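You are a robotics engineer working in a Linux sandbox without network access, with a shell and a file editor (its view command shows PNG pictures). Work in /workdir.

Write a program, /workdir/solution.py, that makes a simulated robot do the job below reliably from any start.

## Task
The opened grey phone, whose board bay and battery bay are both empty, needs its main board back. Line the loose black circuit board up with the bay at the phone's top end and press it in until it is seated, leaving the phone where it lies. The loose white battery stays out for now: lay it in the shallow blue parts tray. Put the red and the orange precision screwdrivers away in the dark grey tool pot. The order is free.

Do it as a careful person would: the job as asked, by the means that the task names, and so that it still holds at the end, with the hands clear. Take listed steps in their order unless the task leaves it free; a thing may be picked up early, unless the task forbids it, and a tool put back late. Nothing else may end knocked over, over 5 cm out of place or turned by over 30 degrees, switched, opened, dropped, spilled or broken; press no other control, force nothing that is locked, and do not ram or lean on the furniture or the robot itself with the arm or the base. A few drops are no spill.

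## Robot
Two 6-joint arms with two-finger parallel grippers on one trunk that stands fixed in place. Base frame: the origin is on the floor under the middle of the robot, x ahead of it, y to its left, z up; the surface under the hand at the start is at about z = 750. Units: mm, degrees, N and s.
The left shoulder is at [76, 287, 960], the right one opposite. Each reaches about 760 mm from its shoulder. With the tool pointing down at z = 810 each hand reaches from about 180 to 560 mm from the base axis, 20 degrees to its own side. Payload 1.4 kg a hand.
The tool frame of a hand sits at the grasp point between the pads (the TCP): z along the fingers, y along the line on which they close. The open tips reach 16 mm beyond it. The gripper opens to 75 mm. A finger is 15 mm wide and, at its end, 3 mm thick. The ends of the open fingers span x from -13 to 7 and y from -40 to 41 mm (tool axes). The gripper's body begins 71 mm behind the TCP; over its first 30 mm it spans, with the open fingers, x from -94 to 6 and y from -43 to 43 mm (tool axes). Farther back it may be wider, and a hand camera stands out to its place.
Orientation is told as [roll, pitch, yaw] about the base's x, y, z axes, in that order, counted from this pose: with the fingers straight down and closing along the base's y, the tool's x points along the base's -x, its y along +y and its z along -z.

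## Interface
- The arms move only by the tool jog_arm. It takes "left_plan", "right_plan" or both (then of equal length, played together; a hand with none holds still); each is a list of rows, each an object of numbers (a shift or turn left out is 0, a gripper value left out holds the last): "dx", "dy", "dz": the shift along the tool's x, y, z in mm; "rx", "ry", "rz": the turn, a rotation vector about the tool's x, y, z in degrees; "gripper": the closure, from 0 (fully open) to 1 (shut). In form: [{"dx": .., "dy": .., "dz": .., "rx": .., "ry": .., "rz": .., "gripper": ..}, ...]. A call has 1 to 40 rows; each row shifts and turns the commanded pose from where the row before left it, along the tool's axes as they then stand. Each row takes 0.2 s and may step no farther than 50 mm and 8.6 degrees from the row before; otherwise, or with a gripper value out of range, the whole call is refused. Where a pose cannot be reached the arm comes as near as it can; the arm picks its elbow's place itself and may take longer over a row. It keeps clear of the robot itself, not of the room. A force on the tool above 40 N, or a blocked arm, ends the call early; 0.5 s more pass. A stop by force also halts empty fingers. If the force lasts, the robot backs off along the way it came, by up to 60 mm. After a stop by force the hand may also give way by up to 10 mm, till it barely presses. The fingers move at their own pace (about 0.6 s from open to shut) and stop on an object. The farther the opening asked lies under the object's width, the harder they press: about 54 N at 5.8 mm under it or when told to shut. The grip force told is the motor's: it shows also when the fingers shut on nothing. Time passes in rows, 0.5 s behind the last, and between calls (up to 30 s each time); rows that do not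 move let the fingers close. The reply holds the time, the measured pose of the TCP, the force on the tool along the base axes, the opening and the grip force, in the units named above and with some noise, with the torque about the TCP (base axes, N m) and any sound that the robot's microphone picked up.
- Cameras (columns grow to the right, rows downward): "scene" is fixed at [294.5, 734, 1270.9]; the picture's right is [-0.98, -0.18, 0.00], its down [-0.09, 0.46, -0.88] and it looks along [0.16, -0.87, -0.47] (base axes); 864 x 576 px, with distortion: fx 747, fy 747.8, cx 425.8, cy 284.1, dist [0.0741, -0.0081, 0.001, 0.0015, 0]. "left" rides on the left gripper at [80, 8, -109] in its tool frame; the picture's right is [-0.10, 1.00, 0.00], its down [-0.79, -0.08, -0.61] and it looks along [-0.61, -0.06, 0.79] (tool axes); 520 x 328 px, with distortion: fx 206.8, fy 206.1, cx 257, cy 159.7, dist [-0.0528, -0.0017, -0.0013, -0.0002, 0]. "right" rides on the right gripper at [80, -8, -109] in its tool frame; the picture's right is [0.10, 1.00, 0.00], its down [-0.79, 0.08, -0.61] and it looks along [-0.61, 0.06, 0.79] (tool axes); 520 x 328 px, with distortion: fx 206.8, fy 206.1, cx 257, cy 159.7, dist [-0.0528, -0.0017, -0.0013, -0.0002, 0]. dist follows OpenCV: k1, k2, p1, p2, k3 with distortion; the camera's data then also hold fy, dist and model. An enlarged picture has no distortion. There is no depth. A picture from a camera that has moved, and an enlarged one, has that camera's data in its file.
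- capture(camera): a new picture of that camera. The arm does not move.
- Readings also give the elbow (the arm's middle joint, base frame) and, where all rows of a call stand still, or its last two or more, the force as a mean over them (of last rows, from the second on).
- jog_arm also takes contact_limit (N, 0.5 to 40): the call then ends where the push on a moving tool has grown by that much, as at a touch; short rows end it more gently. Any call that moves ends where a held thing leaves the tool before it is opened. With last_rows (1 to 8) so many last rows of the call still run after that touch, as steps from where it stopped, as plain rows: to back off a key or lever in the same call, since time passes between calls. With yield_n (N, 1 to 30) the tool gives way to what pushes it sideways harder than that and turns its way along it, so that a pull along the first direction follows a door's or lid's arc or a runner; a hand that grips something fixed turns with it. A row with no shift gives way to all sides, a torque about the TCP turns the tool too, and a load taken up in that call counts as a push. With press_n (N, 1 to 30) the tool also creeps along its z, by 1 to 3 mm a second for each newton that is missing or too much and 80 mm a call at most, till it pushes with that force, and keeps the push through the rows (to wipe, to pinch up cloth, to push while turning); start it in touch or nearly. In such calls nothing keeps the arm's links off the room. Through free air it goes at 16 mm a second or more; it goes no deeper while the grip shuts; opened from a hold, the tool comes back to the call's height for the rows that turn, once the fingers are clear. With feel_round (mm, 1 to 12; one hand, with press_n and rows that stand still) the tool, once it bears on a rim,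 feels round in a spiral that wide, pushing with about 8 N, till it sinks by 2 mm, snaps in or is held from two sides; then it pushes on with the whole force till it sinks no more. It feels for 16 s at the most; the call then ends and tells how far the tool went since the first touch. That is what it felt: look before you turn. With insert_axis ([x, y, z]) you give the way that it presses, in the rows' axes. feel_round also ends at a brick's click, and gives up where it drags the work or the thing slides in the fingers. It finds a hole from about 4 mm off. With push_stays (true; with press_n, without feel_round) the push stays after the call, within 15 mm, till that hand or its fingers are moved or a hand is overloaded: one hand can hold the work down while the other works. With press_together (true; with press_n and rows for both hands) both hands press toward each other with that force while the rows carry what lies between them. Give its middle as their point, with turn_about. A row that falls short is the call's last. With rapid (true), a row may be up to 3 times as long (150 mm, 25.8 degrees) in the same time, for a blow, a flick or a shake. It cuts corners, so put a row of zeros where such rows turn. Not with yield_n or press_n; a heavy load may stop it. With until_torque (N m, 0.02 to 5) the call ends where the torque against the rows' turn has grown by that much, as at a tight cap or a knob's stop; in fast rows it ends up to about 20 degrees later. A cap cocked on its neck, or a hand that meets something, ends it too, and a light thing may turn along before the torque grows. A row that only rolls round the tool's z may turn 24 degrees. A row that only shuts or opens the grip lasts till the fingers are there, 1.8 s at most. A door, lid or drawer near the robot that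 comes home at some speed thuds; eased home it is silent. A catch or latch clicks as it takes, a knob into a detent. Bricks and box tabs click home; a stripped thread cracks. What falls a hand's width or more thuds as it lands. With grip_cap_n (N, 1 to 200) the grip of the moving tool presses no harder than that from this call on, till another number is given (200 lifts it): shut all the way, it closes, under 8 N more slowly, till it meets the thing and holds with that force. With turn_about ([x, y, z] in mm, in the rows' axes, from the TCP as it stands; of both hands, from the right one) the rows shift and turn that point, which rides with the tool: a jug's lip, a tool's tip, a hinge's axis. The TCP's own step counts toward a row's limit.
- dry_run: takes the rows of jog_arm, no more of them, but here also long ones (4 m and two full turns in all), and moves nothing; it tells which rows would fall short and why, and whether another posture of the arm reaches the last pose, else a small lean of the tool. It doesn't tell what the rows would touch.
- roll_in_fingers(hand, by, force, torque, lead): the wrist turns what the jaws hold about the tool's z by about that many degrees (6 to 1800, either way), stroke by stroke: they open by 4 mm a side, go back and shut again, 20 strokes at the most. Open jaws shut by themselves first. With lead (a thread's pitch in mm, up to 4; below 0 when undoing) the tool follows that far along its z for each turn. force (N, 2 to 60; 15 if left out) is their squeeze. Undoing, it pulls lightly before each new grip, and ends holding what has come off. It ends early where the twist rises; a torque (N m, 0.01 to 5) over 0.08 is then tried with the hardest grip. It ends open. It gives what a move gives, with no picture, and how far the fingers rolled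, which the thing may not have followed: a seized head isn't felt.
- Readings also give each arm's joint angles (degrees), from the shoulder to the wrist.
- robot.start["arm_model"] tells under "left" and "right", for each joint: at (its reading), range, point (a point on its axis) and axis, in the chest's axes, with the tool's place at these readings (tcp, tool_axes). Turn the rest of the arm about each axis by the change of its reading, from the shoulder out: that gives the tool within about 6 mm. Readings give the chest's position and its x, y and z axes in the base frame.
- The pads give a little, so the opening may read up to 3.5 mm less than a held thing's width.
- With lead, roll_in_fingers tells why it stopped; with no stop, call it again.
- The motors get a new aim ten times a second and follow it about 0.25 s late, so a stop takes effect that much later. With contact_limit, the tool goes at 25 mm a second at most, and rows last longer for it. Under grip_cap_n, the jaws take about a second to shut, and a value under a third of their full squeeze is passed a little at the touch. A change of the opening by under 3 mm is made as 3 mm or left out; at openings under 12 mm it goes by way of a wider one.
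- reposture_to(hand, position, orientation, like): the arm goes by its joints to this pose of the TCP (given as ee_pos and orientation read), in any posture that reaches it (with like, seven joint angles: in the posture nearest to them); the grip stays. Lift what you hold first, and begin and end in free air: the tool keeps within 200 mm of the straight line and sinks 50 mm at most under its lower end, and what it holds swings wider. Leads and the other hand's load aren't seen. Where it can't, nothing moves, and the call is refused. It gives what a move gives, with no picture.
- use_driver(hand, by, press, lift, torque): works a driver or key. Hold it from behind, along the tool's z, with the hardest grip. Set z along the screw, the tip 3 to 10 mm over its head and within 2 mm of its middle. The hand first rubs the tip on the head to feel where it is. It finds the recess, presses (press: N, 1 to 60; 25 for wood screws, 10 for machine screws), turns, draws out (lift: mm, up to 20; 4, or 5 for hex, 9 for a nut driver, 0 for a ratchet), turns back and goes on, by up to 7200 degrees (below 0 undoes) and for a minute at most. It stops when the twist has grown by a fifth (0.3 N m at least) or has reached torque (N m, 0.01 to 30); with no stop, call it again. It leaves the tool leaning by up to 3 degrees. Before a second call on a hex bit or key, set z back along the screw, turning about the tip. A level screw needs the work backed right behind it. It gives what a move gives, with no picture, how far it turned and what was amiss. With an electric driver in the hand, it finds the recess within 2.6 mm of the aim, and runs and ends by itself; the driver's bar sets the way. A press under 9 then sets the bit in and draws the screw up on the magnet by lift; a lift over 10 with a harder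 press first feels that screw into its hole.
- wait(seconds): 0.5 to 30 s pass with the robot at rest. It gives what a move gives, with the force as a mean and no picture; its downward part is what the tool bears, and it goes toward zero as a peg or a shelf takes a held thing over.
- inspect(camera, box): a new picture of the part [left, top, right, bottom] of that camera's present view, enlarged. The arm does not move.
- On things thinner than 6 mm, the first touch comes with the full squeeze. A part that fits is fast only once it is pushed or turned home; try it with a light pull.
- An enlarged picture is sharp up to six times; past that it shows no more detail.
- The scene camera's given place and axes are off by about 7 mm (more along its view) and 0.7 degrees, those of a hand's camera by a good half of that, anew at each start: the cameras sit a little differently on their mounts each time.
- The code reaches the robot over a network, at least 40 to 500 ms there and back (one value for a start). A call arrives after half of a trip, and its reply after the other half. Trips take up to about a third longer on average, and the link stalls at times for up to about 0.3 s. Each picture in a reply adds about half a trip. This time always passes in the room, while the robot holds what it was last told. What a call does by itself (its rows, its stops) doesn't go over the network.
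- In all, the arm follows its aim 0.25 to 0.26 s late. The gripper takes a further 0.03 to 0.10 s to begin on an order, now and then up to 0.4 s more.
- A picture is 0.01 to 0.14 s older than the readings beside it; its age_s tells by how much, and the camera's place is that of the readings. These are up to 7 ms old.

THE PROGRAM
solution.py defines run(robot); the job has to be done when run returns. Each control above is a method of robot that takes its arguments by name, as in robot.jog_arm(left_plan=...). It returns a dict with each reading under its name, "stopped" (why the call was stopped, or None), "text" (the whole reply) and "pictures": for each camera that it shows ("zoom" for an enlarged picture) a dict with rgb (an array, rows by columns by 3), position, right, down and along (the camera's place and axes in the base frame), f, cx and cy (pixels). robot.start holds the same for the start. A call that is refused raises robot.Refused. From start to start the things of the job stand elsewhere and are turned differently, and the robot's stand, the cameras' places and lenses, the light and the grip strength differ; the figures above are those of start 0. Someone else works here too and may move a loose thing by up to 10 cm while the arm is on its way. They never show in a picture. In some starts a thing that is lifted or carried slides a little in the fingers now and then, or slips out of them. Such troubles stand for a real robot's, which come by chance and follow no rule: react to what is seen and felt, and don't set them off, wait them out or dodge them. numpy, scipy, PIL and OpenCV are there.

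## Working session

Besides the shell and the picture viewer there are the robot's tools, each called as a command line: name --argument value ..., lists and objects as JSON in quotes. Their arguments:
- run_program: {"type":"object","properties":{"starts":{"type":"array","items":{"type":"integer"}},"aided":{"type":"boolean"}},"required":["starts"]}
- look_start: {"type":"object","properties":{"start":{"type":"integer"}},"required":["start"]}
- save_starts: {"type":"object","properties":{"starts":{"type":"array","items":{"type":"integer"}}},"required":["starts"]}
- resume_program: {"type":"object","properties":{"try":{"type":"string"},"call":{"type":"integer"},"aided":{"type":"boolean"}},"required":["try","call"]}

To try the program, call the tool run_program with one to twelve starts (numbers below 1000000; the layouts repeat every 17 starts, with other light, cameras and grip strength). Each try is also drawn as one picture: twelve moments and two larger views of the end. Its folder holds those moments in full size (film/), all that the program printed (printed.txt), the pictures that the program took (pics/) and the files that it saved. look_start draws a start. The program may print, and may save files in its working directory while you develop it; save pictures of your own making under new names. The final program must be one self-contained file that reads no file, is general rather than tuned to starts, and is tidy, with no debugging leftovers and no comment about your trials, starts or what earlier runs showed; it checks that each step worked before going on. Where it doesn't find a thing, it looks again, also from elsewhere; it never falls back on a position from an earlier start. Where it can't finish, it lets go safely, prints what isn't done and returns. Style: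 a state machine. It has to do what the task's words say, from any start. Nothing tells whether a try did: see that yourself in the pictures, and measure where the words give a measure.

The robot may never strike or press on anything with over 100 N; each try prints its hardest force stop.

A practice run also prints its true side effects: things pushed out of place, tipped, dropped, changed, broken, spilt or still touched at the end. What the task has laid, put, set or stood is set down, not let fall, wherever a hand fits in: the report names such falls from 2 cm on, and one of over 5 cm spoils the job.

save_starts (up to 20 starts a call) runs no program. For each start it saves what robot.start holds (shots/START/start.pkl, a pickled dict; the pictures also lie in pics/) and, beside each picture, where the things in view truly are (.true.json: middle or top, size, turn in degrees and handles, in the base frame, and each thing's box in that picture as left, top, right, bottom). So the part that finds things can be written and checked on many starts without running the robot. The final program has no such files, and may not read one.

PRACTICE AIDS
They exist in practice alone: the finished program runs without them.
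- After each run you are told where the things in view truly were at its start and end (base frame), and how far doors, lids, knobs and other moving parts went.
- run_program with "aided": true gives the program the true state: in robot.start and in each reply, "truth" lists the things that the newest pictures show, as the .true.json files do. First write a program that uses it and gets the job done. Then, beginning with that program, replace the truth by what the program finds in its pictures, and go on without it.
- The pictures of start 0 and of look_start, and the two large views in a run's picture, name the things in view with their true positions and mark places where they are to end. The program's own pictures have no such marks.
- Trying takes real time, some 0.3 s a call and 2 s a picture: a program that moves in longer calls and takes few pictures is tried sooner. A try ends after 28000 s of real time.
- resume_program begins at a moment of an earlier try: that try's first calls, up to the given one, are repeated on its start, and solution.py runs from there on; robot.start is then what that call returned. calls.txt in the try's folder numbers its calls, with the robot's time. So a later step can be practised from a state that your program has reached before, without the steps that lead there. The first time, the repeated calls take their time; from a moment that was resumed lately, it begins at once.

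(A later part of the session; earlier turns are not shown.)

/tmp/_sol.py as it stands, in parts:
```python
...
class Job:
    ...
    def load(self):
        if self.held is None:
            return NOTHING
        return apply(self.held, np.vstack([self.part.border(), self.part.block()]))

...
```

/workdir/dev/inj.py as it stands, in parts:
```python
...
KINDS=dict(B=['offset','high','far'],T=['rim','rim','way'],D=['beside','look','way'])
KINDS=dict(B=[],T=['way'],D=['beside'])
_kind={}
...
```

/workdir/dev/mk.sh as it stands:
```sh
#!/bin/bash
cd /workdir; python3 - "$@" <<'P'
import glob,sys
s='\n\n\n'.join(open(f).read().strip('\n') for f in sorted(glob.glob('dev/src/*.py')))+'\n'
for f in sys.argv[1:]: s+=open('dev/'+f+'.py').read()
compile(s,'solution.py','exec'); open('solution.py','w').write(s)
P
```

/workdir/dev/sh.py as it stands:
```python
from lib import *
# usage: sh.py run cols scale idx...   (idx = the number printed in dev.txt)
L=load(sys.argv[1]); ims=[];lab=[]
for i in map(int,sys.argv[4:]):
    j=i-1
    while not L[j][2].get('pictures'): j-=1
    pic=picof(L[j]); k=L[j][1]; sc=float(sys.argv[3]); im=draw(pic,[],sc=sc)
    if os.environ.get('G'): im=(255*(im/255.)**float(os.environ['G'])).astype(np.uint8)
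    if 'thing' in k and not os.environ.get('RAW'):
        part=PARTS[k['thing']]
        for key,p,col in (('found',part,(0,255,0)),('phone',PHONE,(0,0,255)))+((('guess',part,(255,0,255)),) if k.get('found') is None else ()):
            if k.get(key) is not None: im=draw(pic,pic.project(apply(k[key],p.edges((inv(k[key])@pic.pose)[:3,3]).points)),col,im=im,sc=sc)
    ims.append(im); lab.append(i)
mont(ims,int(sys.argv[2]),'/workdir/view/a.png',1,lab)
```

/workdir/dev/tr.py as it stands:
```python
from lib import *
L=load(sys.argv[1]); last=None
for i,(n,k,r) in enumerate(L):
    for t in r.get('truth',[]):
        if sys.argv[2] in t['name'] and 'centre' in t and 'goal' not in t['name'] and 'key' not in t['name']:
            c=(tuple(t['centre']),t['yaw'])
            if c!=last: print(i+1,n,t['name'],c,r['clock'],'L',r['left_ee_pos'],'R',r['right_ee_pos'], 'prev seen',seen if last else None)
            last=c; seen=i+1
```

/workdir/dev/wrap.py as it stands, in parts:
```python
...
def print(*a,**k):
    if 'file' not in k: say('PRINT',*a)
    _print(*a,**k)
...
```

run_program --starts '[212,213,214,215,216,217,218,219,220,226]' --aided true

```text
start 212: the program ran to its end; ended at 365 s after 226 calls; force stops 0; side effects: none; picture: runs/031_start212/film.png
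truly, at the start (base frame, mm): red precision screwdriver middle [349.0, 156.0, 754.0], turned -90.0 degrees; grey tool pot middle [602.0, 167.0, 790.0], turned 59.0 degrees; orange precision screwdriver middle [464.0, -121.0, 755.0], turned -8.0 degrees; white phone battery middle [480.0, -199.0, 752.0], turned 0.0 degrees; blue parts tray top [299.0, -297.0, 752.0], turned -63.0 degrees; opened grey phone middle [282.0, -80.0, 753.0], turned -90.0 degrees; loudspeaker module middle [218.0, -100.0, 754.0], turned -90.0 degrees; blue parts tray middle [299.0, -297.0, 758.0], turned -60.0 degrees; black main board middle [469.0, 60.0, 752.0], turned -90.0 degrees; blue bottle cap middle [588.0, 329.0, 1061.0], turned -50.0 degrees; large water bottle middle [588.0, 329.0, 907.0], turned -50.0 degrees; used tissue wad middle [646.0, -151.0, 753.0]
truly, at the end (base frame, mm): red precision screwdriver middle [605.0, 168.0, 796.0], turned 60.0 degrees; grey tool pot middle [603.0, 167.0, 790.0], turned 59.0 degrees; orange precision screwdriver middle [600.0, 174.0, 796.0], turned -29.0 degrees; white phone battery middle [294.0, -299.0, 756.0], turned -150.0 degrees; blue parts tray top [298.0, -297.0, 752.0], turned -64.0 degrees; opened grey phone middle [282.0, -80.0, 753.0], turned -90.0 degrees; blue parts tray middle [298.0, -297.0, 758.0], turned -60.0 degrees; blue bottle cap middle [588.0, 329.0, 1061.0], turned -50.0 degrees; large water bottle middle [588.0, 329.0, 907.0], turned -50.0 degrees; black head mount plate middle [574.0, -445.0, 758.0], turned -86.0 degrees
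truly, parts that move: clear swing hood turns from 0 (shut) to 72 (open) degrees: -0 at the start, -0 to -0 on the way, -0 at the end; watch bracelet end turns from 0 (shut) to 100 (open) degrees: -0 at the start, -0 to -0 on the way, -0 at the end
the main board has snapped into its bay
the red screwdriver stands in the pot
the orange screwdriver stands in the pot
the battery lies flat in the tray
all is done

start 213: the program ran to its end; ended at 375 s after 237 calls; force stops 0; side effects: none; picture: runs/031_start213/film.png
truly, at the start (base frame, mm): red precision screwdriver middle [299.0, 156.0, 754.0], turned -90.0 degrees; grey tool pot middle [502.0, 164.0, 790.0], turned 50.0 degrees; orange precision screwdriver middle [414.0, -121.0, 755.0], turned -8.0 degrees; white phone battery middle [430.0, -199.0, 752.0], turned 0.0 degrees; blue parts tray top [386.0, -320.0, 752.0], turned -26.0 degrees; opened grey phone middle [232.0, -80.0, 753.0], turned -90.0 degrees; loudspeaker module middle [168.0, -100.0, 754.0], turned -90.0 degrees; black main board middle [419.0, 60.0, 752.0], turned -90.0 degrees; blue parts tray middle [386.0, -320.0, 758.0], turned -23.0 degrees; blue bottle cap middle [538.0, 329.0, 1061.0], turned -50.0 degrees; large water bottle middle [538.0, 329.0, 907.0], turned -50.0 degrees; used tissue wad middle [596.0, -151.0, 753.0]; short side strap middle [522.0, -409.0, 757.0]; green main board middle [616.0, -250.0, 755.0], turned 112.0 degrees
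truly, at the end (base frame, mm): red precision screwdriver middle [501.0, 168.0, 796.0], turned 127.0 degrees; grey tool pot middle [503.0, 165.0, 790.0], turned 50.0 degrees; orange precision screwdriver middle [509.0, 162.0, 796.0], turned 113.0 degrees; white phone battery middle [387.0, -323.0, 756.0], turned -113.0 degrees; blue parts tray top [386.0, -320.0, 752.0], turned -26.0 degrees; opened grey phone middle [232.0, -80.0, 753.0], turned -90.0 degrees; blue parts tray middle [386.0, -320.0, 758.0], turned -23.0 degrees; blue bottle cap middle [538.0, 329.0, 1061.0], turned -50.0 degrees; large water bottle middle [538.0, 329.0, 907.0], turned -50.0 degrees; black head mount plate middle [524.0, -445.0, 758.0], turned -86.0 degrees; short side strap middle [522.0, -409.0, 757.0]; warmer switch middle [487.0, 764.0, 783.0], slid to -0.0 (shut 0.0, open 16.0); black head strap middle [568.0, -447.0, 759.0]
truly, parts that move: warmer switch slides from 0 (shut) to 16 (open) mm: -0 at the start, -0 to -0 on the way, -0 at the end; watch bracelet end turns from 0 (shut) to 100 (open) degrees: -0 at the start, -0 to -0 on the way, -0 at the end; clear swing hood turns from 0 (shut) to 72 (open) degrees: -0 at the start, -0 to -0 on the way, -0 at the end; grey phone power key slides from 0 (shut) to 1 (open) mm: -0 at the start, -0 to -0 on the way, -0 at the end
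the main board has snapped into its bay
the red screwdriver stands in the pot
the orange screwdriver stands in the pot
the battery lies flat in the tray
all is done

start 214: the program ran to its end; ended at 422 s after 272 calls; force stops 0; side effects: none; picture: runs/031_start214/film.png
truly, at the start (base frame, mm): red precision screwdriver middle [449.0, 206.0, 754.0], turned -90.0 degrees; grey tool pot middle [733.0, 230.0, 790.0], turned -115.0 degrees; orange precision screwdriver middle [564.0, -71.0, 755.0], turned -8.0 degrees; white phone battery middle [580.0, -149.0, 752.0], turned 0.0 degrees; blue parts tray top [392.0, -188.0, 752.0], turned -85.0 degrees; opened grey phone middle [382.0, -30.0, 753.0], turned -90.0 degrees; loudspeaker module middle [318.0, -50.0, 754.0], turned -90.0 degrees; blue parts tray middle [392.0, -188.0, 758.0], turned -82.0 degrees; blue bottle cap middle [688.0, 379.0, 1061.0], turned -50.0 degrees
truly, at the end (base frame, mm): red precision screwdriver middle [736.0, 229.0, 796.0], turned 87.0 degrees; grey tool pot middle [734.0, 230.0, 790.0], turned -115.0 degrees; orange precision screwdriver middle [740.0, 236.0, 798.0], turned 53.0 degrees; white phone battery middle [391.0, -186.0, 756.0], turned 9.0 degrees; blue parts tray top [392.0, -188.0, 752.0], turned -85.0 degrees; opened grey phone middle [382.0, -30.0, 753.0], turned -90.0 degrees
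truly, parts that move: clear swing hood turns from 0 (shut) to 72 (open) degrees: -0 at the start, -0 to -0 on the way, -0 at the end; watch bracelet end turns from 0 (shut) to 100 (open) degrees: -0 at the start, -0 to -0 on the way, -0 at the end
the main board has snapped into its bay
the red screwdriver stands in the pot
the orange screwdriver stands in the pot
the battery lies flat in the tray
all is done

start 215: the program ran to its end; ended at 314 s after 235 calls; force stops 0; side effects: none; picture: runs/031_start215/film.png
truly, at the start (base frame, mm): red precision screwdriver middle [399.0, 306.0, 754.0], turned -90.0 degrees; grey tool pot middle [735.0, 345.0, 790.0], turned -101.0 degrees; orange precision screwdriver middle [514.0, 30.0, 755.0], turned -8.0 degrees; white phone battery middle [530.0, -49.0, 752.0], turned 0.0 degrees; blue parts tray top [377.0, -94.0, 752.0], turned 88.0 degrees; opened grey phone middle [332.0, 70.0, 753.0], turned -90.0 degrees; blue parts tray middle [377.0, -94.0, 758.0], turned 92.0 degrees; black head mount plate middle [624.0, -294.0, 758.0], turned -86.0 degrees; short side strap middle [622.0, -259.0, 757.0]; black head strap middle [668.0, -296.0, 759.0]; loudspeaker module middle [268.0, 50.0, 754.0], turned -90.0 degrees; light blue taped cable middle [636.0, -453.0, 713.0]; black main board middle [519.0, 210.0, 752.0], turned -90.0 degrees; green main board middle [716.0, -100.0, 755.0], turned 112.0 degrees; purple back cover middle [765.0, -214.0, 758.0], turned 89.0 degrees; dark blue phone middle [764.0, -205.0, 754.0], turned 90.0 degrees
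truly, at the end (base frame, mm): red precision screwdriver middle [740.0, 344.0, 796.0], turned -171.0 degrees; grey tool pot middle [736.0, 346.0, 790.0], turned -101.0 degrees; orange precision screwdriver middle [741.0, 353.0, 798.0], turned 111.0 degrees; white phone battery middle [379.0, -93.0, 756.0], turned -178.0 degrees; blue parts tray top [377.0, -94.0, 752.0], turned 88.0 degrees; opened grey phone middle [332.0, 70.0, 753.0], turned -90.0 degrees; blue bottle cap middle [638.0, 479.0, 1061.0], turned -50.0 degrees
truly, parts that move: clear swing hood turns from 0 (shut) to 72 (open) degrees: -0 at the start, -0 to -0 on the way, -0 at the end; watch bracelet end turns from 0 (shut) to 100 (open) degrees: -0 at the start, -0 to -0 on the way, -0 at the end
the main board has snapped into its bay
the red screwdriver stands in the pot
the orange screwdriver stands in the pot
the battery lies flat in the tray
all is done

start 216: the program ran to its end; ended at 303 s after 237 calls; force stops 0; side effects: none; picture: runs/031_start216/film.png
truly, at the start (base frame, mm): red precision screwdriver middle [349.0, 156.0, 754.0], turned -90.0 degrees; grey tool pot middle [585.0, 201.0, 790.0], turned 32.0 degrees; orange precision screwdriver middle [464.0, -121.0, 755.0], turned -8.0 degrees; white phone battery middle [480.0, -199.0, 752.0], turned 0.0 degrees; blue parts tray top [310.0, -340.0, 752.0], turned -74.0 degrees; opened grey phone middle [282.0, -80.0, 753.0], turned -90.0 degrees; loudspeaker module middle [218.0, -100.0, 754.0], turned -90.0 degrees; blue parts tray middle [310.0, -340.0, 758.0], turned -71.0 degrees; black main board middle [469.0, 60.0, 752.0], turned -90.0 degrees; blue bottle cap middle [588.0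, 329.0, 1061.0], turned -50.0 degrees; large water bottle middle [588.0, 329.0, 907.0], turned -50.0 degrees; used tissue wad middle [646.0, -151.0, 753.0]
truly, at the end (base frame, mm): red precision screwdriver middle [587.0, 201.0, 796.0], turned 94.0 degrees; grey tool pot middle [586.0, 202.0, 790.0], turned 32.0 degrees; orange precision screwdriver middle [591.0, 208.0, 798.0], turned 118.0 degrees; white phone battery middle [307.0, -345.0, 756.0], turned -161.0 degrees; blue parts tray top [308.0, -341.0, 752.0], turned -74.0 degrees; opened grey phone middle [282.0, -80.0, 753.0], turned -90.0 degrees; blue parts tray middle [308.0, -341.0, 758.0], turned -71.0 degrees; black head mount plate middle [574.0, -445.0, 758.0], turned -86.0 degrees; short side strap middle [572.0, -409.0, 757.0]; blue bottle cap middle [588.0, 329.0, 1061.0], turned -50.0 degrees
truly, parts that move: clear swing hood turns from 0 (shut) to 72 (open) degrees: -0 at the start, -0 to -0 on the way, -0 at the end; black phone power key slides from 0 (shut) to 1 (open) mm: -0 at the start, -0 to -0 on the way, -0 at the end; watch bracelet end turns from 0 (shut) to 100 (open) degrees: -0 at the start, -0 to -0 on the way, -0 at the end
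the main board has snapped into its bay
the red screwdriver stands in the pot
the orange screwdriver stands in the pot
the battery lies flat in the tray
all is done

start 217: the program ran to its end; ended at 345 s after 236 calls; force stops 0; side effects: none; picture: runs/031_start217/film.png
truly, at the start (base frame, mm): red precision screwdriver middle [399.0, 206.0, 754.0], turned -90.0 degrees; grey tool pot middle [596.0, 254.0, 790.0], turned -73.0 degrees; orange precision screwdriver middle [514.0, -70.0, 755.0], turned -8.0 degrees; white phone battery middle [530.0, -149.0, 752.0], turned 0.0 degrees; blue parts tray top [407.0, -206.0, 752.0], turned -44.0 degrees; opened grey phone middle [332.0, -30.0, 753.0], turned -90.0 degrees; loudspeaker module middle [268.0, -50.0, 754.0], turned -90.0 degrees; blue parts tray middle [407.0, -206.0, 758.0], turned -40.0 degrees; black main board middle [519.0, 110.0, 752.0], turned -90.0 degrees; blue bottle cap middle [638.0, 379.0, 1061.0], turned -50.0 degrees; large water bottle middle [638.0, 379.0, 907.0], turned -50.0 degrees
truly, at the end (base frame, mm): grey tool pot middle [597.0, 254.0, 790.0], turned -73.0 degrees; orange precision screwdriver middle [599.0, 266.0, 800.0], turned -10.0 degrees; white phone battery middle [406.0, -206.0, 756.0], turned 50.0 degrees; blue parts tray top [407.0, -206.0, 752.0], turned -44.0 degrees; opened grey phone middle [331.0, -30.0, 753.0], turned -90.0 degrees; blue parts tray middle [407.0, -206.0, 758.0], turned -40.0 degrees
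truly, parts that move: clear swing hood turns from 0 (shut) to 72 (open) degrees: -0 at the start, -0 to -0 on the way, -0 at the end
the main board has snapped into its bay
the red screwdriver stands in the pot
the orange screwdriver stands in the pot
the battery lies flat in the tray
all is done

start 218: the program ran to its end; ended at 269 s after 186 calls; force stops 0; side effects: none; picture: runs/031_start218/film.png
truly, at the start (base frame, mm): red precision screwdriver middle [349.0, 206.0, 754.0], turned -90.0 degrees; grey tool pot middle [567.0, 181.0, 790.0], turned -178.0 degrees; orange precision screwdriver middle [464.0, -71.0, 755.0], turned -8.0 degrees; white phone battery middle [480.0, -149.0, 752.0], turned 0.0 degrees; blue parts tray top [332.0, -296.0, 752.0], turned -85.0 degrees; opened grey phone middle [282.0, -30.0, 753.0], turned -90.0 degrees; loudspeaker module middle [218.0, -50.0, 754.0], turned -90.0 degrees; blue parts tray middle [332.0, -296.0, 758.0], turned -81.0 degrees; blue bottle cap middle [588.0, 379.0, 1061.0], turned -50.0 degrees; large water bottle middle [588.0, 379.0, 907.0], turned -50.0 degrees; black main board middle [469.0, 110.0, 752.0], turned -90.0 degrees; short side strap middle [572.0, -359.0, 757.0]; used tissue wad middle [646.0, -101.0, 753.0]
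truly, at the end (base frame, mm): grey tool pot middle [568.0, 182.0, 790.0], turned -178.0 degrees; orange precision screwdriver middle [565.0, 190.0, 796.0], turned 132.0 degrees; white phone battery middle [330.0, -297.0, 756.0], turned -172.0 degrees; blue parts tray top [331.0, -296.0, 752.0], turned -85.0 degrees; opened grey phone middle [282.0, -30.0, 753.0], turned -90.0 degrees; blue parts tray middle [331.0, -296.0, 758.0], turned -81.0 degrees; blue bottle cap middle [588.0, 379.0, 1061.0], turned -50.0 degrees; large water bottle middle [588.0, 379.0, 907.0], turned -50.0 degrees
truly, parts that move: clear swing hood turns from 0 (shut) to 72 (open) degrees: -0 at the start, -0 to -0 on the way, -0 at the end; watch bracelet end turns from 0 (shut) to 100 (open) degrees: -0 at the start, -0 to -0 on the way, -0 at the end
the main board has snapped into its bay
the red screwdriver stands in the pot
the orange screwdriver stands in the pot
the battery lies flat in the tray
all is done

start 219: the program ran to its end; ended at 321 s after 222 calls; force stops 0; side effects: none; picture: runs/031_start219/film.png
truly, at the start (base frame, mm): red precision screwdriver middle [299.0, 206.0, 754.0], turned -90.0 degrees; grey tool pot middle [518.0, 208.0, 790.0], turned 102.0 degrees; orange precision screwdriver middle [414.0, -71.0, 755.0], turned -8.0 degrees; white phone battery middle [430.0, -149.0, 752.0], turned 0.0 degrees; blue parts tray top [301.0, -267.0, 752.0], turned -77.0 degrees; opened grey phone middle [232.0, -30.0, 753.0], turned -90.0 degrees; loudspeaker module middle [168.0, -50.0, 754.0], turned -90.0 degrees; blue bottle cap middle [538.0, 379.0, 1061.0], turned -50.0 degrees; blue parts tray middle [301.0, -267.0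, 758.0], turned -74.0 degrees; large water bottle middle [538.0, 379.0, 907.0], turned -50.0 degrees; black main board middle [419.0, 110.0, 752.0], turned -90.0 degrees; used tissue wad middle [596.0, -101.0, 753.0]; short side strap middle [522.0, -359.0, 757.0]
truly, at the end (base frame, mm): red precision screwdriver middle [524.0, 211.0, 796.0], turned 178.0 degrees; grey tool pot middle [519.0, 209.0, 790.0], turned 102.0 degrees; orange precision screwdriver middle [513.0, 212.0, 798.0], turned 72.0 degrees; white phone battery middle [297.0, -270.0, 756.0], turned -164.0 degrees; blue parts tray top [298.0, -268.0, 752.0], turned -77.0 degrees; opened grey phone middle [232.0, -29.0, 753.0], turned -89.0 degrees; blue parts tray middle [298.0, -268.0, 758.0], turned -74.0 degrees; blue bottle cap middle [538.0, 379.0, 1061.0], turned -50.0 degrees; large water bottle middle [538.0, 379.0, 907.0], turned -50.0 degrees; black head mount plate middle [524.0, -395.0, 758.0], turned -86.0 degrees; short side strap middle [522.0, -359.0, 757.0]; light blue taped cable middle [536.0, -553.0, 713.0]; black head strap middle [568.0, -397.0, 759.0]
truly, parts that move: clear swing hood turns from 0 (shut) to 72 (open) degrees: -0 at the start, -0 to -0 on the way, -0 at the end; watch bracelet end turns from 0 (shut) to 100 (open) degrees: -0 at the start, -0 to -0 on the way, -0 at the end; black phone power key slides from 0 (shut) to 1 (open) mm: -0 at the start, -0 to -0 on the way, -0 at the end
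the main board has snapped into its bay
the red screwdriver stands in the pot
the orange screwdriver stands in the pot
the battery lies flat in the tray
all is done

start 220: the program ran to its end; ended at 300 s after 231 calls; force stops 0; side effects: none; picture: runs/031_start220/film.png
truly, at the start (base frame, mm): red precision screwdriver middle [349.0, 256.0, 754.0], turned -90.0 degrees; grey tool pot middle [530.0, 299.0, 790.0], turned -48.0 degrees; orange precision screwdriver middle [464.0, -21.0, 755.0], turned -8.0 degrees; white phone battery middle [480.0, -99.0, 752.0], turned 0.0 degrees; blue parts tray top [313.0, -138.0, 752.0], turned 41.0 degrees; opened grey phone middle [282.0, 20.0, 753.0], turned -90.0 degrees; loudspeaker module middle [218.0, 0.0, 754.0], turned -90.0 degrees; blue parts tray middle [313.0, -138.0, 758.0], turned 44.0 degrees; black main board middle [469.0, 160.0, 752.0], turned -90.0 degrees; blue bottle cap middle [588.0, 429.0, 1061.0], turned -50.0 degrees; large water bottle middle [588.0, 429.0, 907.0], turned -50.0 degrees
truly, at the end (base frame, mm): red precision screwdriver middle [533.0, 296.0, 796.0], turned 169.0 degrees; grey tool pot middle [530.0, 299.0, 790.0], turned -48.0 degrees; orange precision screwdriver middle [531.0, 305.0, 796.0], turned 44.0 degrees; white phone battery middle [316.0, -139.0, 756.0], turned -46.0 degrees; blue parts tray top [316.0, -141.0, 752.0], turned 41.0 degrees; opened grey phone middle [282.0, 20.0, 753.0], turned -90.0 degrees; blue bottle cap middle [588.0, 429.0, 1061.0], turned -50.0 degrees; large water bottle middle [588.0, 429.0, 907.0], turned -50.0 degrees
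truly, parts that move: clear swing hood turns from 0 (shut) to 72 (open) degrees: -0 at the start, -0 to -0 on the way, -0 at the end; watch bracelet end turns from 0 (shut) to 100 (open) degrees: -0 at the start, -0 to -0 on the way, -0 at the end
the main board has snapped into its bay
the red screwdriver stands in the pot
the orange screwdriver stands in the pot
the battery lies flat in the tray
all is done

start 226: the program ran to its end; ended at 367 s after 222 calls; force stops 0; side effects: none; picture: runs/031_start226/film.png
truly, at the start (base frame, mm): red precision screwdriver middle [299.0, 256.0, 754.0], turned -90.0 degrees; grey tool pot middle [480.0, 243.0, 790.0], turned -172.0 degrees; orange precision screwdriver middle [414.0, -21.0, 755.0], turned -8.0 degrees; white phone battery middle [430.0, -99.0, 752.0], turned 0.0 degrees; blue parts tray top [324.0, -246.0, 752.0], turned -146.0 degrees; opened grey phone middle [232.0, 20.0, 753.0], turned -90.0 degrees; loudspeaker module middle [168.0, 0.0, 754.0], turned -90.0 degrees; black main board middle [419.0, 160.0, 752.0], turned -90.0 degrees; blue parts tray middle [324.0, -246.0, 758.0], turned -142.0 degrees; blue bottle cap middle [538.0, 429.0, 1061.0], turned -50.0 degrees; large water bottle middle [538.0, 429.0, 907.0], turned -50.0 degrees; used tissue wad middle [596.0, -51.0, 753.0]; short side strap middle [522.0, -309.0, 757.0]; green main board middle [616.0, -150.0, 755.0], turned 112.0 degrees
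truly, at the end (base frame, mm): red precision screwdriver middle [482.0, 237.0, 796.0], turned 67.0 degrees; grey tool pot middle [481.0, 243.0, 790.0], turned -172.0 degrees; orange precision screwdriver middle [483.0, 247.0, 796.0], turned -69.0 degrees; white phone battery middle [327.0, -247.0, 756.0], turned -53.0 degrees; blue parts tray top [324.0, -246.0, 752.0], turned -146.0 degrees; opened grey phone middle [232.0, 20.0, 753.0], turned -90.0 degrees; blue bottle cap middle [538.0, 429.0, 1061.0], turned -50.0 degrees; large water bottle middle [538.0, 429.0, 907.0], turned -50.0 degrees; blue parts tray middle [324.0, -246.0, 758.0], turned -142.0 degrees; black head mount plate middle [524.0, -345.0, 758.0], turned -86.0 degrees; light blue taped cable middle [536.0, -503.0, 713.0]; short side strap middle [522.0, -309.0, 757.0]
truly, parts that move: black phone power key slides from 0 (shut) to 1 (open) mm: -0 at the start, -0 to -0 on the way, -0 at the end; clear swing hood turns from 0 (shut) to 72 (open) degrees: -0 at the start, -0 to -0 on the way, -0 at the end; grey phone power key slides from 0 (shut) to 1 (open) mm: -0 at the start, -0 to -0 on the way, -0 at the end
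the main board has snapped into its bay
the red screwdriver stands in the pot
the orange screwdriver stands in the pot
the battery lies flat in the tray
all is done
```

```bash
cd /workdir; python3 dev/s.py 031 | grep -v "PRINT the .*\(snapped\|stands\|lies\)\|all is done\|FINISH\|^ *$" | tr -d '\n' | sed 's/031_start/\n/g; s/  */ /g'; echo; for s in 217 218; do python3 dev/tr.py 031_start$s "red prec" | tail -2 | cut -c1-120; done
```

```text
212 | B@30: a t lu cb p snap16 cb | R@73: VISIT_POT a t ln a t pot cp | O@132: a a t ln a n t pot cp | T@198: a t tray ct 
213 | B@25: a t lu cb p snap17 cb | R@73: VISIT_POT a t ln a t t pot cp | O@151: a t ln a n t pot cp | T@209: a t tray ct 
214 | B@36: a t lu cb p snap15 cb | R@87: VISIT_POT a t ln a t pot cp | O@149: a t (h-) ln a t pot cp | T@213: a a FETCH a t tray ct 
215 | B@33: a t lu cb p snap25 cb | R@84: VISIT_POT a t ln a t pot cp | O@147: a t ln a t pot cp | T@205: a t tray ct 
216 | B@26: a t lu cb p snap18 cb | R@70: VISIT_POT a t ln a t pot cp | O@128: a a t t ln a t pot cp | T@202: a a t tray ct 
217 | B@32: a t lu cb p snap22 cb | R@79: VISIT_POT a t ln a t pot cp | O@147: a t (h-) ln a t pot cp | T@207: a t tray ct 
218 | B@23: a t lu cb p snap16 cb | R@58: VISIT_POT a t a t (h-) ln a t pot cp | O@125: a t pot cp | T@160: a t tray ct 
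219 | B@23: a t lu cb p snap20 cb | R@86: VISIT_POT a t ln a t pot cp | O@148: a t t pot cp | T@193: a t tray ct 
220 | B@34: a t lu cb p snap25 cb | R@77: VISIT_POT a t (h-) ln a t pot cp | O@137: a t ln a t pot cp | T@200: a t tray ct 
226 | B@19: a t lu cb p snap15 cb | R@77: VISIT_POT a t (h-) ln a t pot cp | O@134: a t ln a t pot cp | T@193: a t tray ct 
97 jog_arm red precision screwdriver ((399.0, 207.0, 754.0), -90.0) 121.8 L [391.1, 208.9, 766.6] R [210.3, -519.0, 1009
98 jog_arm red precision screwdriver ((400.0, 207.0, 785.0), -90.0) 123.8 L [392.2, 208.7, 798.8] R [210.3, -519.0, 1009
108 jog_arm red precision screwdriver ((504.0, 117.0, 895.0), 30.0) 151.9 L [528.2, 110.2, 922.2] R [209.6, -518.5, 1011
112 jog_arm red precision screwdriver ((574.0, 175.0, 908.0), 11.0) 156.8 L [574.6, 174.5, 949.5] R [209.6, -518.5, 1011
Traceback (most recent call last):
  File "/workdir/dev/tr.py", line 7, in <module>
    if c!=last: print(i+1,n,t['name'],c,r['clock'],'L',r['left_ee_pos'],'R',r['right_ee_pos'], 'prev seen',seen if last else None)
                                        ~^^^^^^^^^
KeyError: 'clock'
Traceback (most recent call last):
  File "/workdir/dev/tr.py", line 7, in <module>
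    if c!=last: print(i+1,n,t['name'],c,r['clock'],'L',r['left_ee_pos'],'R',r['right_ee_pos'], 'prev seen',seen if last else None)
                                        ~^^^^^^^^^
KeyError: 'clock'
```

```bash
cd /workdir/dev; cat > q4.py <<'E'
import glob,pickle,sys
for d in sorted(glob.glob(f'/workdir/runs/{sys.argv[1]}*')):
    L=pickle.load(open(d+'/log.pkl','rb')); last={}
    for i,(n,k,r) in enumerate(L):
        for t in r.get('truth',[]):
            if 'centre' in t:
                for key in ('red prec','orange prec','grey tool pot','white phone bat','black main'):
                    if t['name'].startswith(key): last[key]=(i,[int(v) for v in t['centre']])
    print(d[-3:],*[f'{k[:3]}{v}' for k,v in last.items()])
E
python3 q4.py 031_start21[78]
```

```text
217 red(236, [598, 255, 796]) gre(236, [597, 254, 790]) ora(236, [599, 266, 800]) whi(236, [406, -206, 756]) bla(235, [381, -29, 755])
218 red(186, [570, 180, 796]) gre(186, [568, 182, 790]) ora(186, [565, 190, 796]) whi(186, [330, -297, 756]) bla(185, [332, -30, 755])
```

```bash
cd /workdir; sed -i "s/^KINDS=dict(B=\[\],T=\['way'\],D=\['beside'\])/KINDS=dict(B=['offset','high','far','way'],T=['rim','way','way'],D=['look','way','way'])/" dev/inj.py; grep KINDS= dev/inj.py; dev/mk.sh wrap inj
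```

```text
KINDS=dict(B=['offset','high','far'],T=['rim','rim','way'],D=['beside','look','way'])
KINDS=dict(B=['offset','high','far','way'],T=['rim','way','way'],D=['look','way','way'])
```

run_program --starts '[221,222,223,224,225,227,228,229]' --aided true

```text
start 221: the program ran to its end; ended at 490 s after 340 calls; force stops 0; side effects: none; picture: runs/032_start221/film.png
truly, at the start (base frame, mm): red precision screwdriver middle [349.0, 206.0, 754.0], turned -90.0 degrees; grey tool pot middle [549.0, 218.0, 790.0], turned 36.0 degrees; orange precision screwdriver middle [464.0, -71.0, 755.0], turned -8.0 degrees; white phone battery middle [480.0, -149.0, 752.0], turned 0.0 degrees; blue parts tray top [320.0, -285.0, 752.0], turned -15.0 degrees; opened grey phone middle [282.0, -30.0, 753.0], turned -90.0 degrees; loudspeaker module middle [218.0, -50.0, 754.0], turned -90.0 degrees; blue parts tray middle [320.0, -285.0, 758.0], turned -11.0 degrees; blue bottle cap middle [588.0, 379.0, 1061.0], turned -50.0 degrees; large water bottle middle [588.0, 379.0, 907.0], turned -50.0 degrees; black main board middle [469.0, 110.0, 752.0], turned -90.0 degrees; short side strap middle [572.0, -359.0, 757.0]; used tissue wad middle [646.0, -101.0, 753.0]; black head mount plate middle [574.0, -395.0, 758.0], turned -86.0 degrees
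truly, at the end (base frame, mm): red precision screwdriver middle [552.0, 218.0, 796.0], turned -139.0 degrees; grey tool pot middle [549.0, 218.0, 790.0], turned 36.0 degrees; orange precision screwdriver middle [548.0, 224.0, 798.0], turned -144.0 degrees; white phone battery middle [321.0, -287.0, 756.0], turned -101.0 degrees; blue parts tray top [320.0, -285.0, 752.0], turned -15.0 degrees; opened grey phone middle [282.0, -30.0, 753.0], turned -90.0 degrees; blue parts tray middle [320.0, -285.0, 758.0], turned -11.0 degrees; blue bottle cap middle [588.0, 379.0, 1061.0], turned -50.0 degrees; large water bottle middle [588.0, 379.0, 907.0], turned -50.0 degrees
truly, parts that move: clear swing hood turns from 0 (shut) to 72 (open) degrees: -0 at the start, -0 to -0 on the way, -0 at the end; watch bracelet end turns from 0 (shut) to 100 (open) degrees: -0 at the start, -0 to -0 on the way, -0 at the end; grey phone power key slides from 0 (shut) to 1 (open) mm: -0 at the start, -0 to -0 on the way, -0 at the end
line_up: injected
the main board has snapped into its bay
stand_in_pot: injected
the red screwdriver stands in the pot
stand_in_pot: injected
the orange screwdriver stands in the pot
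lay_in_tray: injected
the battery lies flat in the tray
all is done

start 222: the program ran to its end; ended at 431 s after 319 calls; force stops 0; side effects: none; picture: runs/032_start222/film.png
truly, at the start (base frame, mm): red precision screwdriver middle [349.0, 256.0, 754.0], turned -90.0 degrees; grey tool pot middle [625.0, 311.0, 790.0], turned -116.0 degrees; orange precision screwdriver middle [464.0, -21.0, 755.0], turned -8.0 degrees; white phone battery middle [480.0, -99.0, 752.0], turned 0.0 degrees; blue parts tray top [396.0, -222.0, 752.0], turned 72.0 degrees; opened grey phone middle [282.0, 20.0, 753.0], turned -90.0 degrees; loudspeaker module middle [218.0, 0.0, 754.0], turned -90.0 degrees; blue parts tray middle [396.0, -222.0, 758.0], turned 76.0 degrees; black main board middle [469.0, 160.0, 752.0], turned -90.0 degrees; blue bottle cap middle [588.0, 429.0, 1061.0], turned -50.0 degrees; large water bottle middle [588.0, 429.0, 907.0], turned -50.0 degrees
truly, at the end (base frame, mm): red precision screwdriver middle [632.0, 308.0, 796.0], turned -79.0 degrees; grey tool pot middle [625.0, 312.0, 790.0], turned -116.0 degrees; orange precision screwdriver middle [626.0, 314.0, 796.0], turned 161.0 degrees; white phone battery middle [396.0, -228.0, 756.0], turned -15.0 degrees; blue parts tray top [397.0, -228.0, 752.0], turned 72.0 degrees; opened grey phone middle [282.0, 20.0, 753.0], turned -90.0 degrees; blue bottle cap middle [588.0, 429.0, 1061.0], turned -50.0 degrees; large water bottle middle [588.0, 429.0, 907.0], turned -50.0 degrees; blue parts tray middle [397.0, -228.0, 758.0], turned 75.0 degrees
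truly, parts that move: clear swing hood turns from 0 (shut) to 72 (open) degrees: -0 at the start, -0 to -0 on the way, -0 at the end
line_up: injected
the main board has snapped into its bay
stand_in_pot: injected
the red screwdriver stands in the pot
lay_nearer: injected
the orange screwdriver stands in the pot
lay_in_tray: injected
the battery lies flat in the tray
all is done

start 223: the program ran to its end; ended at 539 s after 315 calls; force stops 0; side effects: none; picture: runs/032_start223/film.png
truly, at the start (base frame, mm): red precision screwdriver middle [399.0, 256.0, 754.0], turned -90.0 degrees; grey tool pot middle [604.0, 237.0, 790.0], turned 45.0 degrees; orange precision screwdriver middle [514.0, -21.0, 755.0], turned -8.0 degrees; white phone battery middle [530.0, -99.0, 752.0], turned 0.0 degrees; blue parts tray top [423.0, -151.0, 752.0], turned 99.0 degrees; opened grey phone middle [332.0, 20.0, 753.0], turned -90.0 degrees; loudspeaker module middle [268.0, 0.0, 754.0], turned -90.0 degrees; blue parts tray middle [423.0, -151.0, 758.0], turned 103.0 degrees; black main board middle [519.0, 160.0, 752.0], turned -90.0 degrees; blue bottle cap middle [638.0, 429.0, 1061.0], turned -50.0 degrees
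truly, at the end (base frame, mm): red precision screwdriver middle [609.0, 234.0, 796.0], turned -110.0 degrees; grey tool pot middle [606.0, 236.0, 790.0], turned 45.0 degrees; orange precision screwdriver middle [608.0, 245.0, 796.0], turned 29.0 degrees; white phone battery middle [423.0, -151.0, 756.0], turned -167.0 degrees; blue parts tray top [424.0, -151.0, 752.0], turned 99.0 degrees; opened grey phone middle [332.0, 20.0, 753.0], turned -90.0 degrees; blue bottle cap middle [638.0, 429.0, 1061.0], turned -50.0 degrees; large water bottle middle [638.0, 429.0, 907.0], turned -50.0 degrees
truly, parts that move: clear swing hood turns from 0 (shut) to 72 (open) degrees: -0 at the start, -0 to -0 on the way, -0 at the end; black phone power key slides from 0 (shut) to 1 (open) mm: -0 at the start, -0 to -0 on the way, -0 at the end
line_up: injected
the main board has snapped into its bay
lay_nearer: injected
the red screwdriver stands in the pot
lay_nearer: injected
the orange screwdriver stands in the pot
the battery lies flat in the tray
all is done

start 224: the program ran to its end; ended at 768 s after 535 calls; force stops 0; side effects: none; picture: runs/032_start224/film.png
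truly, at the start (base frame, mm): red precision screwdriver middle [299.0, 306.0, 754.0], turned -90.0 degrees; grey tool pot middle [485.0, 334.0, 790.0], turned 55.0 degrees; orange precision screwdriver middle [414.0, 30.0, 755.0], turned -8.0 degrees; white phone battery middle [430.0, -49.0, 752.0], turned 0.0 degrees; blue parts tray top [399.0, -137.0, 752.0], turned -4.0 degrees; opened grey phone middle [232.0, 70.0, 753.0], turned -90.0 degrees; black head mount plate middle [524.0, -294.0, 758.0], turned -86.0 degrees; short side strap middle [522.0, -259.0, 757.0]; blue parts tray middle [399.0, -137.0, 758.0], turned 0.0 degrees; black head strap middle [568.0, -296.0, 759.0]; light blue taped cable middle [536.0, -453.0, 713.0]; black main board middle [419.0, 210.0, 752.0], turned -90.0 degrees; purple back cover middle [665.0, -214.0, 758.0], turned 89.0 degrees; dark blue phone middle [664.0, -205.0, 754.0], turned 90.0 degrees; green main board middle [616.0, -100.0, 755.0], turned 112.0 degrees; blue bottle cap middle [538.0, 479.0, 1061.0], turned -50.0 degrees
truly, at the end (base frame, mm): red precision screwdriver middle [575.0, 363.0, 796.0], turned 65.0 degrees; grey tool pot middle [571.0, 363.0, 790.0], turned 57.0 degrees; orange precision screwdriver middle [505.0, 260.0, 754.0], turned -65.0 degrees; white phone battery middle [398.0, -145.0, 756.0], turned -91.0 degrees; blue parts tray top [397.0, -143.0, 752.0], turned -4.0 degrees; opened grey phone middle [232.0, 70.0, 753.0], turned -90.0 degrees; blue bottle cap middle [538.0, 479.0, 1061.0], turned -50.0 degrees; large water bottle middle [538.0, 479.0, 907.0], turned -50.0 degrees; light blue taped cable middle [536.0, -453.0, 713.0]
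truly, parts that move: watch bracelet end turns from 0 (shut) to 100 (open) degrees: -0 at the start, -0 to -0 on the way, -0 at the end; clear swing hood turns from 0 (shut) to 72 (open) degrees: -0 at the start, -0 to -0 on the way, -0 at the end; black phone power key slides from 0 (shut) to 1 (open) mm: -0 at the start, -0 to -0 on the way, -0 at the end; grey phone power key slides from 0 (shut) to 1 (open) mm: -0 at the start, -0 to -0 on the way, -0 at the end
line_up: the phone is not where it was
the main board has snapped into its bay
lay_nearer: injected
the red screwdriver stands in the pot
stand_in_pot: injected
approach: the orange screwdriver is not where it was
approach: the orange screwdriver is not where it was
lay_in_tray: stopped in row 8 (right hand): the held thing left the tool; the commanded pose is now the measured one
lay_in_tray: injected
the battery lies flat in the tray
approach: the orange screwdriver is not where it was
approach: the orange screwdriver is not where it was
approach: the orange screwdriver is not where it was
approach: the orange screwdriver is not where it was
the orange screwdriver is not in the pot

start 225: the program ran to its end; ended at 537 s after 453 calls; force stops 0; side effects: none; picture: runs/032_start225/film.png
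truly, at the start (base frame, mm): red precision screwdriver middle [499.0, 256.0, 754.0], turned -90.0 degrees; grey tool pot middle [734.0, 286.0, 790.0], turned 53.0 degrees; orange precision screwdriver middle [614.0, -21.0, 755.0], turned -8.0 degrees; white phone battery middle [630.0, -99.0, 752.0], turned 0.0 degrees; blue parts tray top [533.0, -227.0, 752.0], turned -140.0 degrees; opened grey phone middle [432.0, 20.0, 753.0], turned -90.0 degrees; loudspeaker module middle [368.0, 0.0, 754.0], turned -90.0 degrees; blue parts tray middle [533.0, -227.0, 758.0], turned -137.0 degrees
truly, at the end (base frame, mm): red precision screwdriver middle [737.0, 283.0, 796.0], turned -33.0 degrees; grey tool pot middle [735.0, 287.0, 790.0], turned 53.0 degrees; orange precision screwdriver middle [743.0, 290.0, 798.0], turned -73.0 degrees; white phone battery middle [521.0, -222.0, 756.0], turned -48.0 degrees; blue parts tray top [533.0, -227.0, 752.0], turned -140.0 degrees; opened grey phone middle [431.0, 20.0, 753.0], turned -90.0 degrees
truly, parts that move: clear swing hood turns from 0 (shut) to 72 (open) degrees: -0 at the start, -0 to -0 on the way, -0 at the end; grey phone power key slides from 0 (shut) to 1 (open) mm: -0 at the start, -0 to -0 on the way, -0 at the end; watch bracelet end turns from 0 (shut) to 100 (open) degrees: -0 at the start, -0 to -0 on the way, -0 at the end
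line_up: injected
the main board has snapped into its bay
lay_nearer: injected
the red screwdriver stands in the pot
lay_nearer: injected
the orange screwdriver stands in the pot
lay_in_tray: injected
the battery lies flat in the tray
all is done

start 227: the program ran to its end; ended at 429 s after 322 calls; force stops 0; side effects: none; picture: runs/032_start227/film.png
truly, at the start (base frame, mm): red precision screwdriver middle [399.0, 206.0, 754.0], turned -90.0 degrees; grey tool pot middle [588.0, 258.0, 790.0], turned 66.0 degrees; orange precision screwdriver middle [514.0, -71.0, 755.0], turned -8.0 degrees; white phone battery middle [530.0, -149.0, 752.0], turned 0.0 degrees; blue parts tray top [329.0, -238.0, 752.0], turned -178.0 degrees; opened grey phone middle [332.0, -30.0, 753.0], turned -90.0 degrees; blue parts tray middle [329.0, -238.0, 758.0], turned -175.0 degrees; loudspeaker module middle [268.0, -50.0, 754.0], turned -90.0 degrees; black main board middle [519.0, 110.0, 752.0], turned -90.0 degrees; blue bottle cap middle [638.0, 379.0, 1061.0], turned -50.0 degrees; large water bottle middle [638.0, 379.0, 907.0], turned -50.0 degrees
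truly, at the end (base frame, mm): red precision screwdriver middle [591.0, 256.0, 796.0], turned -56.0 degrees; grey tool pot middle [589.0, 258.0, 790.0], turned 66.0 degrees; orange precision screwdriver middle [594.0, 265.0, 798.0], turned 38.0 degrees; white phone battery middle [331.0, -239.0, 756.0], turned -84.0 degrees; blue parts tray top [329.0, -238.0, 752.0], turned -178.0 degrees; opened grey phone middle [330.0, -30.0, 753.0], turned -89.0 degrees; blue parts tray middle [329.0, -238.0, 758.0], turned -175.0 degrees
truly, parts that move: clear swing hood turns from 0 (shut) to 72 (open) degrees: -0 at the start, -0 to -0 on the way, -0 at the end; watch bracelet end turns from 0 (shut) to 100 (open) degrees: -0 at the start, -0 to -0 on the way, -0 at the end; grey phone power key slides from 0 (shut) to 1 (open) mm: -0 at the start, -0 to -0 on the way, -0 at the end
line_up: injected
the main board has snapped into its bay
stand_in_pot: injected
the red screwdriver stands in the pot
lay_nearer: injected
the orange screwdriver stands in the pot
lay_in_tray: injected
the battery lies flat in the tray
all is done

start 228: the program ran to its end; ended at 427 s after 345 calls; force stops 0; side effects: none; picture: runs/032_start228/film.png
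truly, at the start (base frame, mm): red precision screwdriver middle [299.0, 306.0, 754.0], turned -90.0 degrees; grey tool pot middle [486.0, 320.0, 790.0], turned 8.0 degrees; orange precision screwdriver middle [414.0, 30.0, 755.0], turned -8.0 degrees; white phone battery middle [430.0, -49.0, 752.0], turned 0.0 degrees; blue parts tray top [258.0, -124.0, 752.0], turned 156.0 degrees; opened grey phone middle [232.0, 70.0, 753.0], turned -90.0 degrees; black head mount plate middle [524.0, -294.0, 758.0], turned -86.0 degrees; short side strap middle [522.0, -259.0, 757.0]; black head strap middle [568.0, -296.0, 759.0]; blue parts tray middle [258.0, -124.0, 758.0], turned 159.0 degrees; light blue taped cable middle [536.0, -453.0, 713.0]; black main board middle [419.0, 210.0, 752.0], turned -90.0 degrees; purple back cover middle [665.0, -214.0, 758.0], turned 89.0 degrees; dark blue phone middle [664.0, -205.0, 754.0], turned 90.0 degrees; blue bottle cap middle [538.0, 479.0, 1061.0], turned -50.0 degrees; green main board middle [616.0, -100.0, 755.0], turned 112.0 degrees
truly, at the end (base frame, mm): red precision screwdriver middle [496.0, 320.0, 796.0], turned -94.0 degrees; grey tool pot middle [493.0, 320.0, 790.0], turned 7.0 degrees; orange precision screwdriver middle [491.0, 326.0, 798.0], turned -50.0 degrees; white phone battery middle [230.0, -116.0, 763.0], turned -112.0 degrees; blue parts tray top [258.0, -124.0, 752.0], turned 156.0 degrees; opened grey phone middle [232.0, 70.0, 753.0], turned -90.0 degrees; blue bottle cap middle [538.0, 479.0, 1061.0], turned -50.0 degrees; large water bottle middle [538.0, 479.0, 907.0], turned -50.0 degrees; light blue taped cable middle [536.0, -453.0, 713.0]
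truly, parts that move: watch bracelet end turns from 0 (shut) to 100 (open) degrees: -0 at the start, -0 to -0 on the way, -0 at the end; clear swing hood turns from 0 (shut) to 72 (open) degrees: -0 at the start, -0 to -0 on the way, -0 at the end
line_up: injected
the main board has snapped into its bay
lay_nearer: injected
the red screwdriver stands in the pot
stand_in_pot: injected
the orange screwdriver stands in the pot
lay_in_tray: injected
fetch: the battery can't be reached
fetch: the battery can't be reached
fetch: the battery can't be reached
fetch: the battery can't be reached
fetch: the battery can't be reached
fetch: the battery can't be reached
the battery is not in the tray

start 229: the program ran to its end; ended at 734 s after 554 calls; force stops 0; side effects: none; picture: runs/032_start229/film.png
truly, at the start (base frame, mm): red precision screwdriver middle [349.0, 156.0, 754.0], turned -90.0 degrees; grey tool pot middle [602.0, 167.0, 790.0], turned 59.0 degrees; orange precision screwdriver middle [464.0, -120.0, 755.0], turned -8.0 degrees; white phone battery middle [480.0, -199.0, 752.0], turned 0.0 degrees; blue parts tray top [299.0, -297.0, 752.0], turned -63.0 degrees; opened grey phone middle [282.0, -80.0, 753.0], turned -90.0 degrees; loudspeaker module middle [218.0, -100.0, 754.0], turned -90.0 degrees; blue parts tray middle [299.0, -297.0, 758.0], turned -60.0 degrees; black main board middle [469.0, 60.0, 752.0], turned -90.0 degrees; blue bottle cap middle [588.0, 329.0, 1061.0], turned -50.0 degrees; large water bottle middle [588.0, 329.0, 907.0], turned -50.0 degrees
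truly, at the end (base frame, mm): red precision screwdriver middle [604.0, 169.0, 796.0], turned -43.0 degrees; grey tool pot middle [602.0, 167.0, 790.0], turned 59.0 degrees; orange precision screwdriver middle [605.0, 178.0, 798.0], turned 26.0 degrees; white phone battery middle [299.0, -300.0, 756.0], turned -149.0 degrees; blue parts tray top [299.0, -297.0, 752.0], turned -63.0 degrees; opened grey phone middle [282.0, -81.0, 753.0], turned -91.0 degrees; blue parts tray middle [299.0, -297.0, 758.0], turned -60.0 degrees; blue bottle cap middle [588.0, 329.0, 1061.0], turned -50.0 degrees; large water bottle middle [588.0, 329.0, 907.0], turned -50.0 degrees
truly, parts that move: clear swing hood turns from 0 (shut) to 72 (open) degrees: -0 at the start, -0 to -0 on the way, -0 at the end; grey phone power key slides from 0 (shut) to 1 (open) mm: -0 at the start, -0 to -0 on the way, -0 at the end; watch bracelet end turns from 0 (shut) to 100 (open) degrees: -0 at the start, -0 to -0 on the way, -0 at the end
line_up: injected
line_up: stopped in row 8 (right hand): the held thing left the tool; the commanded pose is now the measured one
line_up: stopped in row 6 (right hand): the held thing left the tool; the commanded pose is now the measured one
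stand_in_pot: injected
the red screwdriver stands in the pot
lay_nearer: injected
the orange screwdriver stands in the pot
lay_in_tray: injected
the battery lies flat in the tray
line_up: the phone is not where it was
line_up: the phone is not where it was
line_up: the phone is not where it was
the main board has snapped into its bay
all is done
```

```bash
cd /workdir; grep -v scenepot runs/032_start224/dev.txt | grep -A22 "INJECT.*orange" | cut -c1-190; echo; grep -v scenepot runs/032_start224/dev.txt | grep -B8 "phone is not" | cut -c1-190; echo ----; grep -v scenepot runs/032_start229/dev.txt | grep -B9 "phone is not" | cut -c1-190 | head -24
```

```text
268 PRINT INJECT look orange screwdriver
269    !! ['heard: thud, thud, thud'] [2.8, 0.2, -0.6]
269 PRINT stand_in_pot: injected
269 RECOVER orange screwdriver
271   release [568.4 289.6 910.5 | 0.1 -24.9 18.8] 0.0
278   sight l orange screwdriver OK m 0.77 None [542.7 281.0 750.0 | -0.0 -0.0 -154.9]err [-8.5 -0.6] true [505, 260, 754] y-65 t88
278 LOCATE orange screwdriver
278 APPROACH orange screwdriver
278   plan ('left', Grasp(cost=3.4, along=44, yaw=180, lean=30, roll=0, width=7, opening=26.0, across=0.0, up=0.0), '[443.5 305.7 750.0 | -0.0 -0.0 -154.9]')
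282   sight l orange screwdriver NO m 0.68 None [496.5 259.4 754.5]
283    wide orange screwdriver 0.77(520,273) 0.68(522,119) 0.50(474,253)
284   sight l orange screwdriver NO m 0.74 None [520.5 273.4 754.5]
285   sight l orange screwdriver NO m 0.73 None [522.5 119.4 754.5]
286   sight l orange screwdriver NO m 0.66 None [474.5 253.4 754.5]
286 PRINT approach: the orange screwdriver is not where it was
286 RECOVER orange screwdriver
289 LOCATE orange screwdriver
292    wide orange screwdriver 0.44(585,207) 0.37(521,113) 0.35(571,259)
293   sight l orange screwdriver NO m 0.58 None [585.6 207.3 754.5]
294   sight l orange screwdriver NO m 0.66 None [521.6 113.3 754.5]
295   sight l orange screwdriver NO m 0.61 None [571.6 259.3 754.5]
295   bottle [520.8 479.1 750.0 | 0.0 0.0 0.0] err [-17.2   0.1] true [538, 479, 1061] y-50 t0
299    wide orange screwdriver 0.21(470,-286) 0.17(500,57) 0.15(484,-32)

 42   touch [-1.2 -1.3 -0.9] [2.0, -0.4, 5.0]
 45   hand True m 0.62 sup 0.94 sh 0.91 w 64.0 [0.6 0.1 0.4 | 0.0 -0.2 -0.2] err [-6.6  1.3] true [418, 210, 780] y-90 t1
 45 LINE_UP main board
 48   sight l phone NO m 0.35 sup 0.19 sh 0.77 X0 [228.   68.3 753.5]
 49    wide phone 0.33(290,56) 0.26(299,-48) 0.22(281,-132)
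 50   sight l phone NO m 0.35 None [291.   56.3 753.5]
 51   sight l phone NO m 0.25 None [300.  -48.7 753.5]
 52   sight l phone NO m 0.23 None [ 282.  -132.7  753.5]
 52 PRINT line_up: the phone is not where it was
----
358   sight r main board OK m 0.70 sup 0.88 sh 0.98 [341.2 -80.3 753.2 | 0.1 -4.2 0.1]err [ 4.1 -1.3] true [337, -79, 757] y-89 t4
362   touch [ 0.5  0.2 -0.3] [1.2, 2.6, 5.3]
365   hand True m 0.69 sup 0.88 sh 0.95 w 17.0 [-0.5 0.0 -0.1 | -0.5 0.3 -0.6] err [ 3.4 -1.4] true [338, -79, 786] y-89 t4
365 LINE_UP main board
368   sight r phone NO m 0.26 sup 0.12 sh 0.82 X0 [304.5 -80.9 753.5]
369    wide phone 0.29(358,-98) 0.20(319,-23) 0.19(415,-35)
370   sight r phone NO m 0.27 None [358.5 -98.9 753.5]
371   sight r phone NO m 0.24 None [319.5 -23.9 753.5]
372   sight r phone NO m 0.23 None [415.5 -35.9 753.5]
372 PRINT line_up: the phone is not where it was
--
409   sight r main board OK m 0.70 sup 0.89 sh 0.98 [339.5 -82.8 753.0 | 0.1 -3.9 0.0]err [ 3.4 -1.8] true [336, -81, 757] y-89 t4
413   touch [-1.3  0.5 -0. ] [1.0, 1.7, 5.0]
416   hand True m 0.69 sup 0.88 sh 0.94 w 16.6 [0.5 -0.0 -0.2 | -0.4 0.1 -0.4] err [ 1.8 -1.2] true [336, -82, 786] y-89 t4
416 LINE_UP main board
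419   sight r phone NO m 0.28 sup 0.16 sh 0.71 X0 [301.6 -81.4 753.5]
420    wide phone 0.30(355,-99) 0.19(316,-24) 0.19(412,-36)
421   sight r phone NO m 0.29 None [355.6 -99.4 753.5]
422   sight r phone NO m 0.25 None [316.6 -24.4 753.5]
423   sight r phone NO m 0.24 None [412.6 -36.4 753.5]
423 PRINT line_up: the phone is not where it was
--
460   sight r main board OK m 0.71 sup 0.87 sh 0.99 [338.1 -83.2 752.9 | 0.3 -4.0 0.2]err [ 1.  -2.2] true [337, -81, 757] y-89 t4
465   touch [ 1.   0.6 -0.4] [1.6, 2.2, 5.8]
```

```bash
cd /workdir/dev; python3 sh.py 032_start224 3 0.8 278 282 283 48 49 50; cp ../view/a.png /tmp/a1.png; python3 sh.py 032_start229 3 0.8 368 369 370; python3 -c "
import cv2,numpy as np
a=cv2.imread('/tmp/a1.png');b=cv2.imread('/workdir/view/a.png');cv2.imwrite('/workdir/view/a.png',np.vstack([a,b]))"
```

```text
(no output)
```

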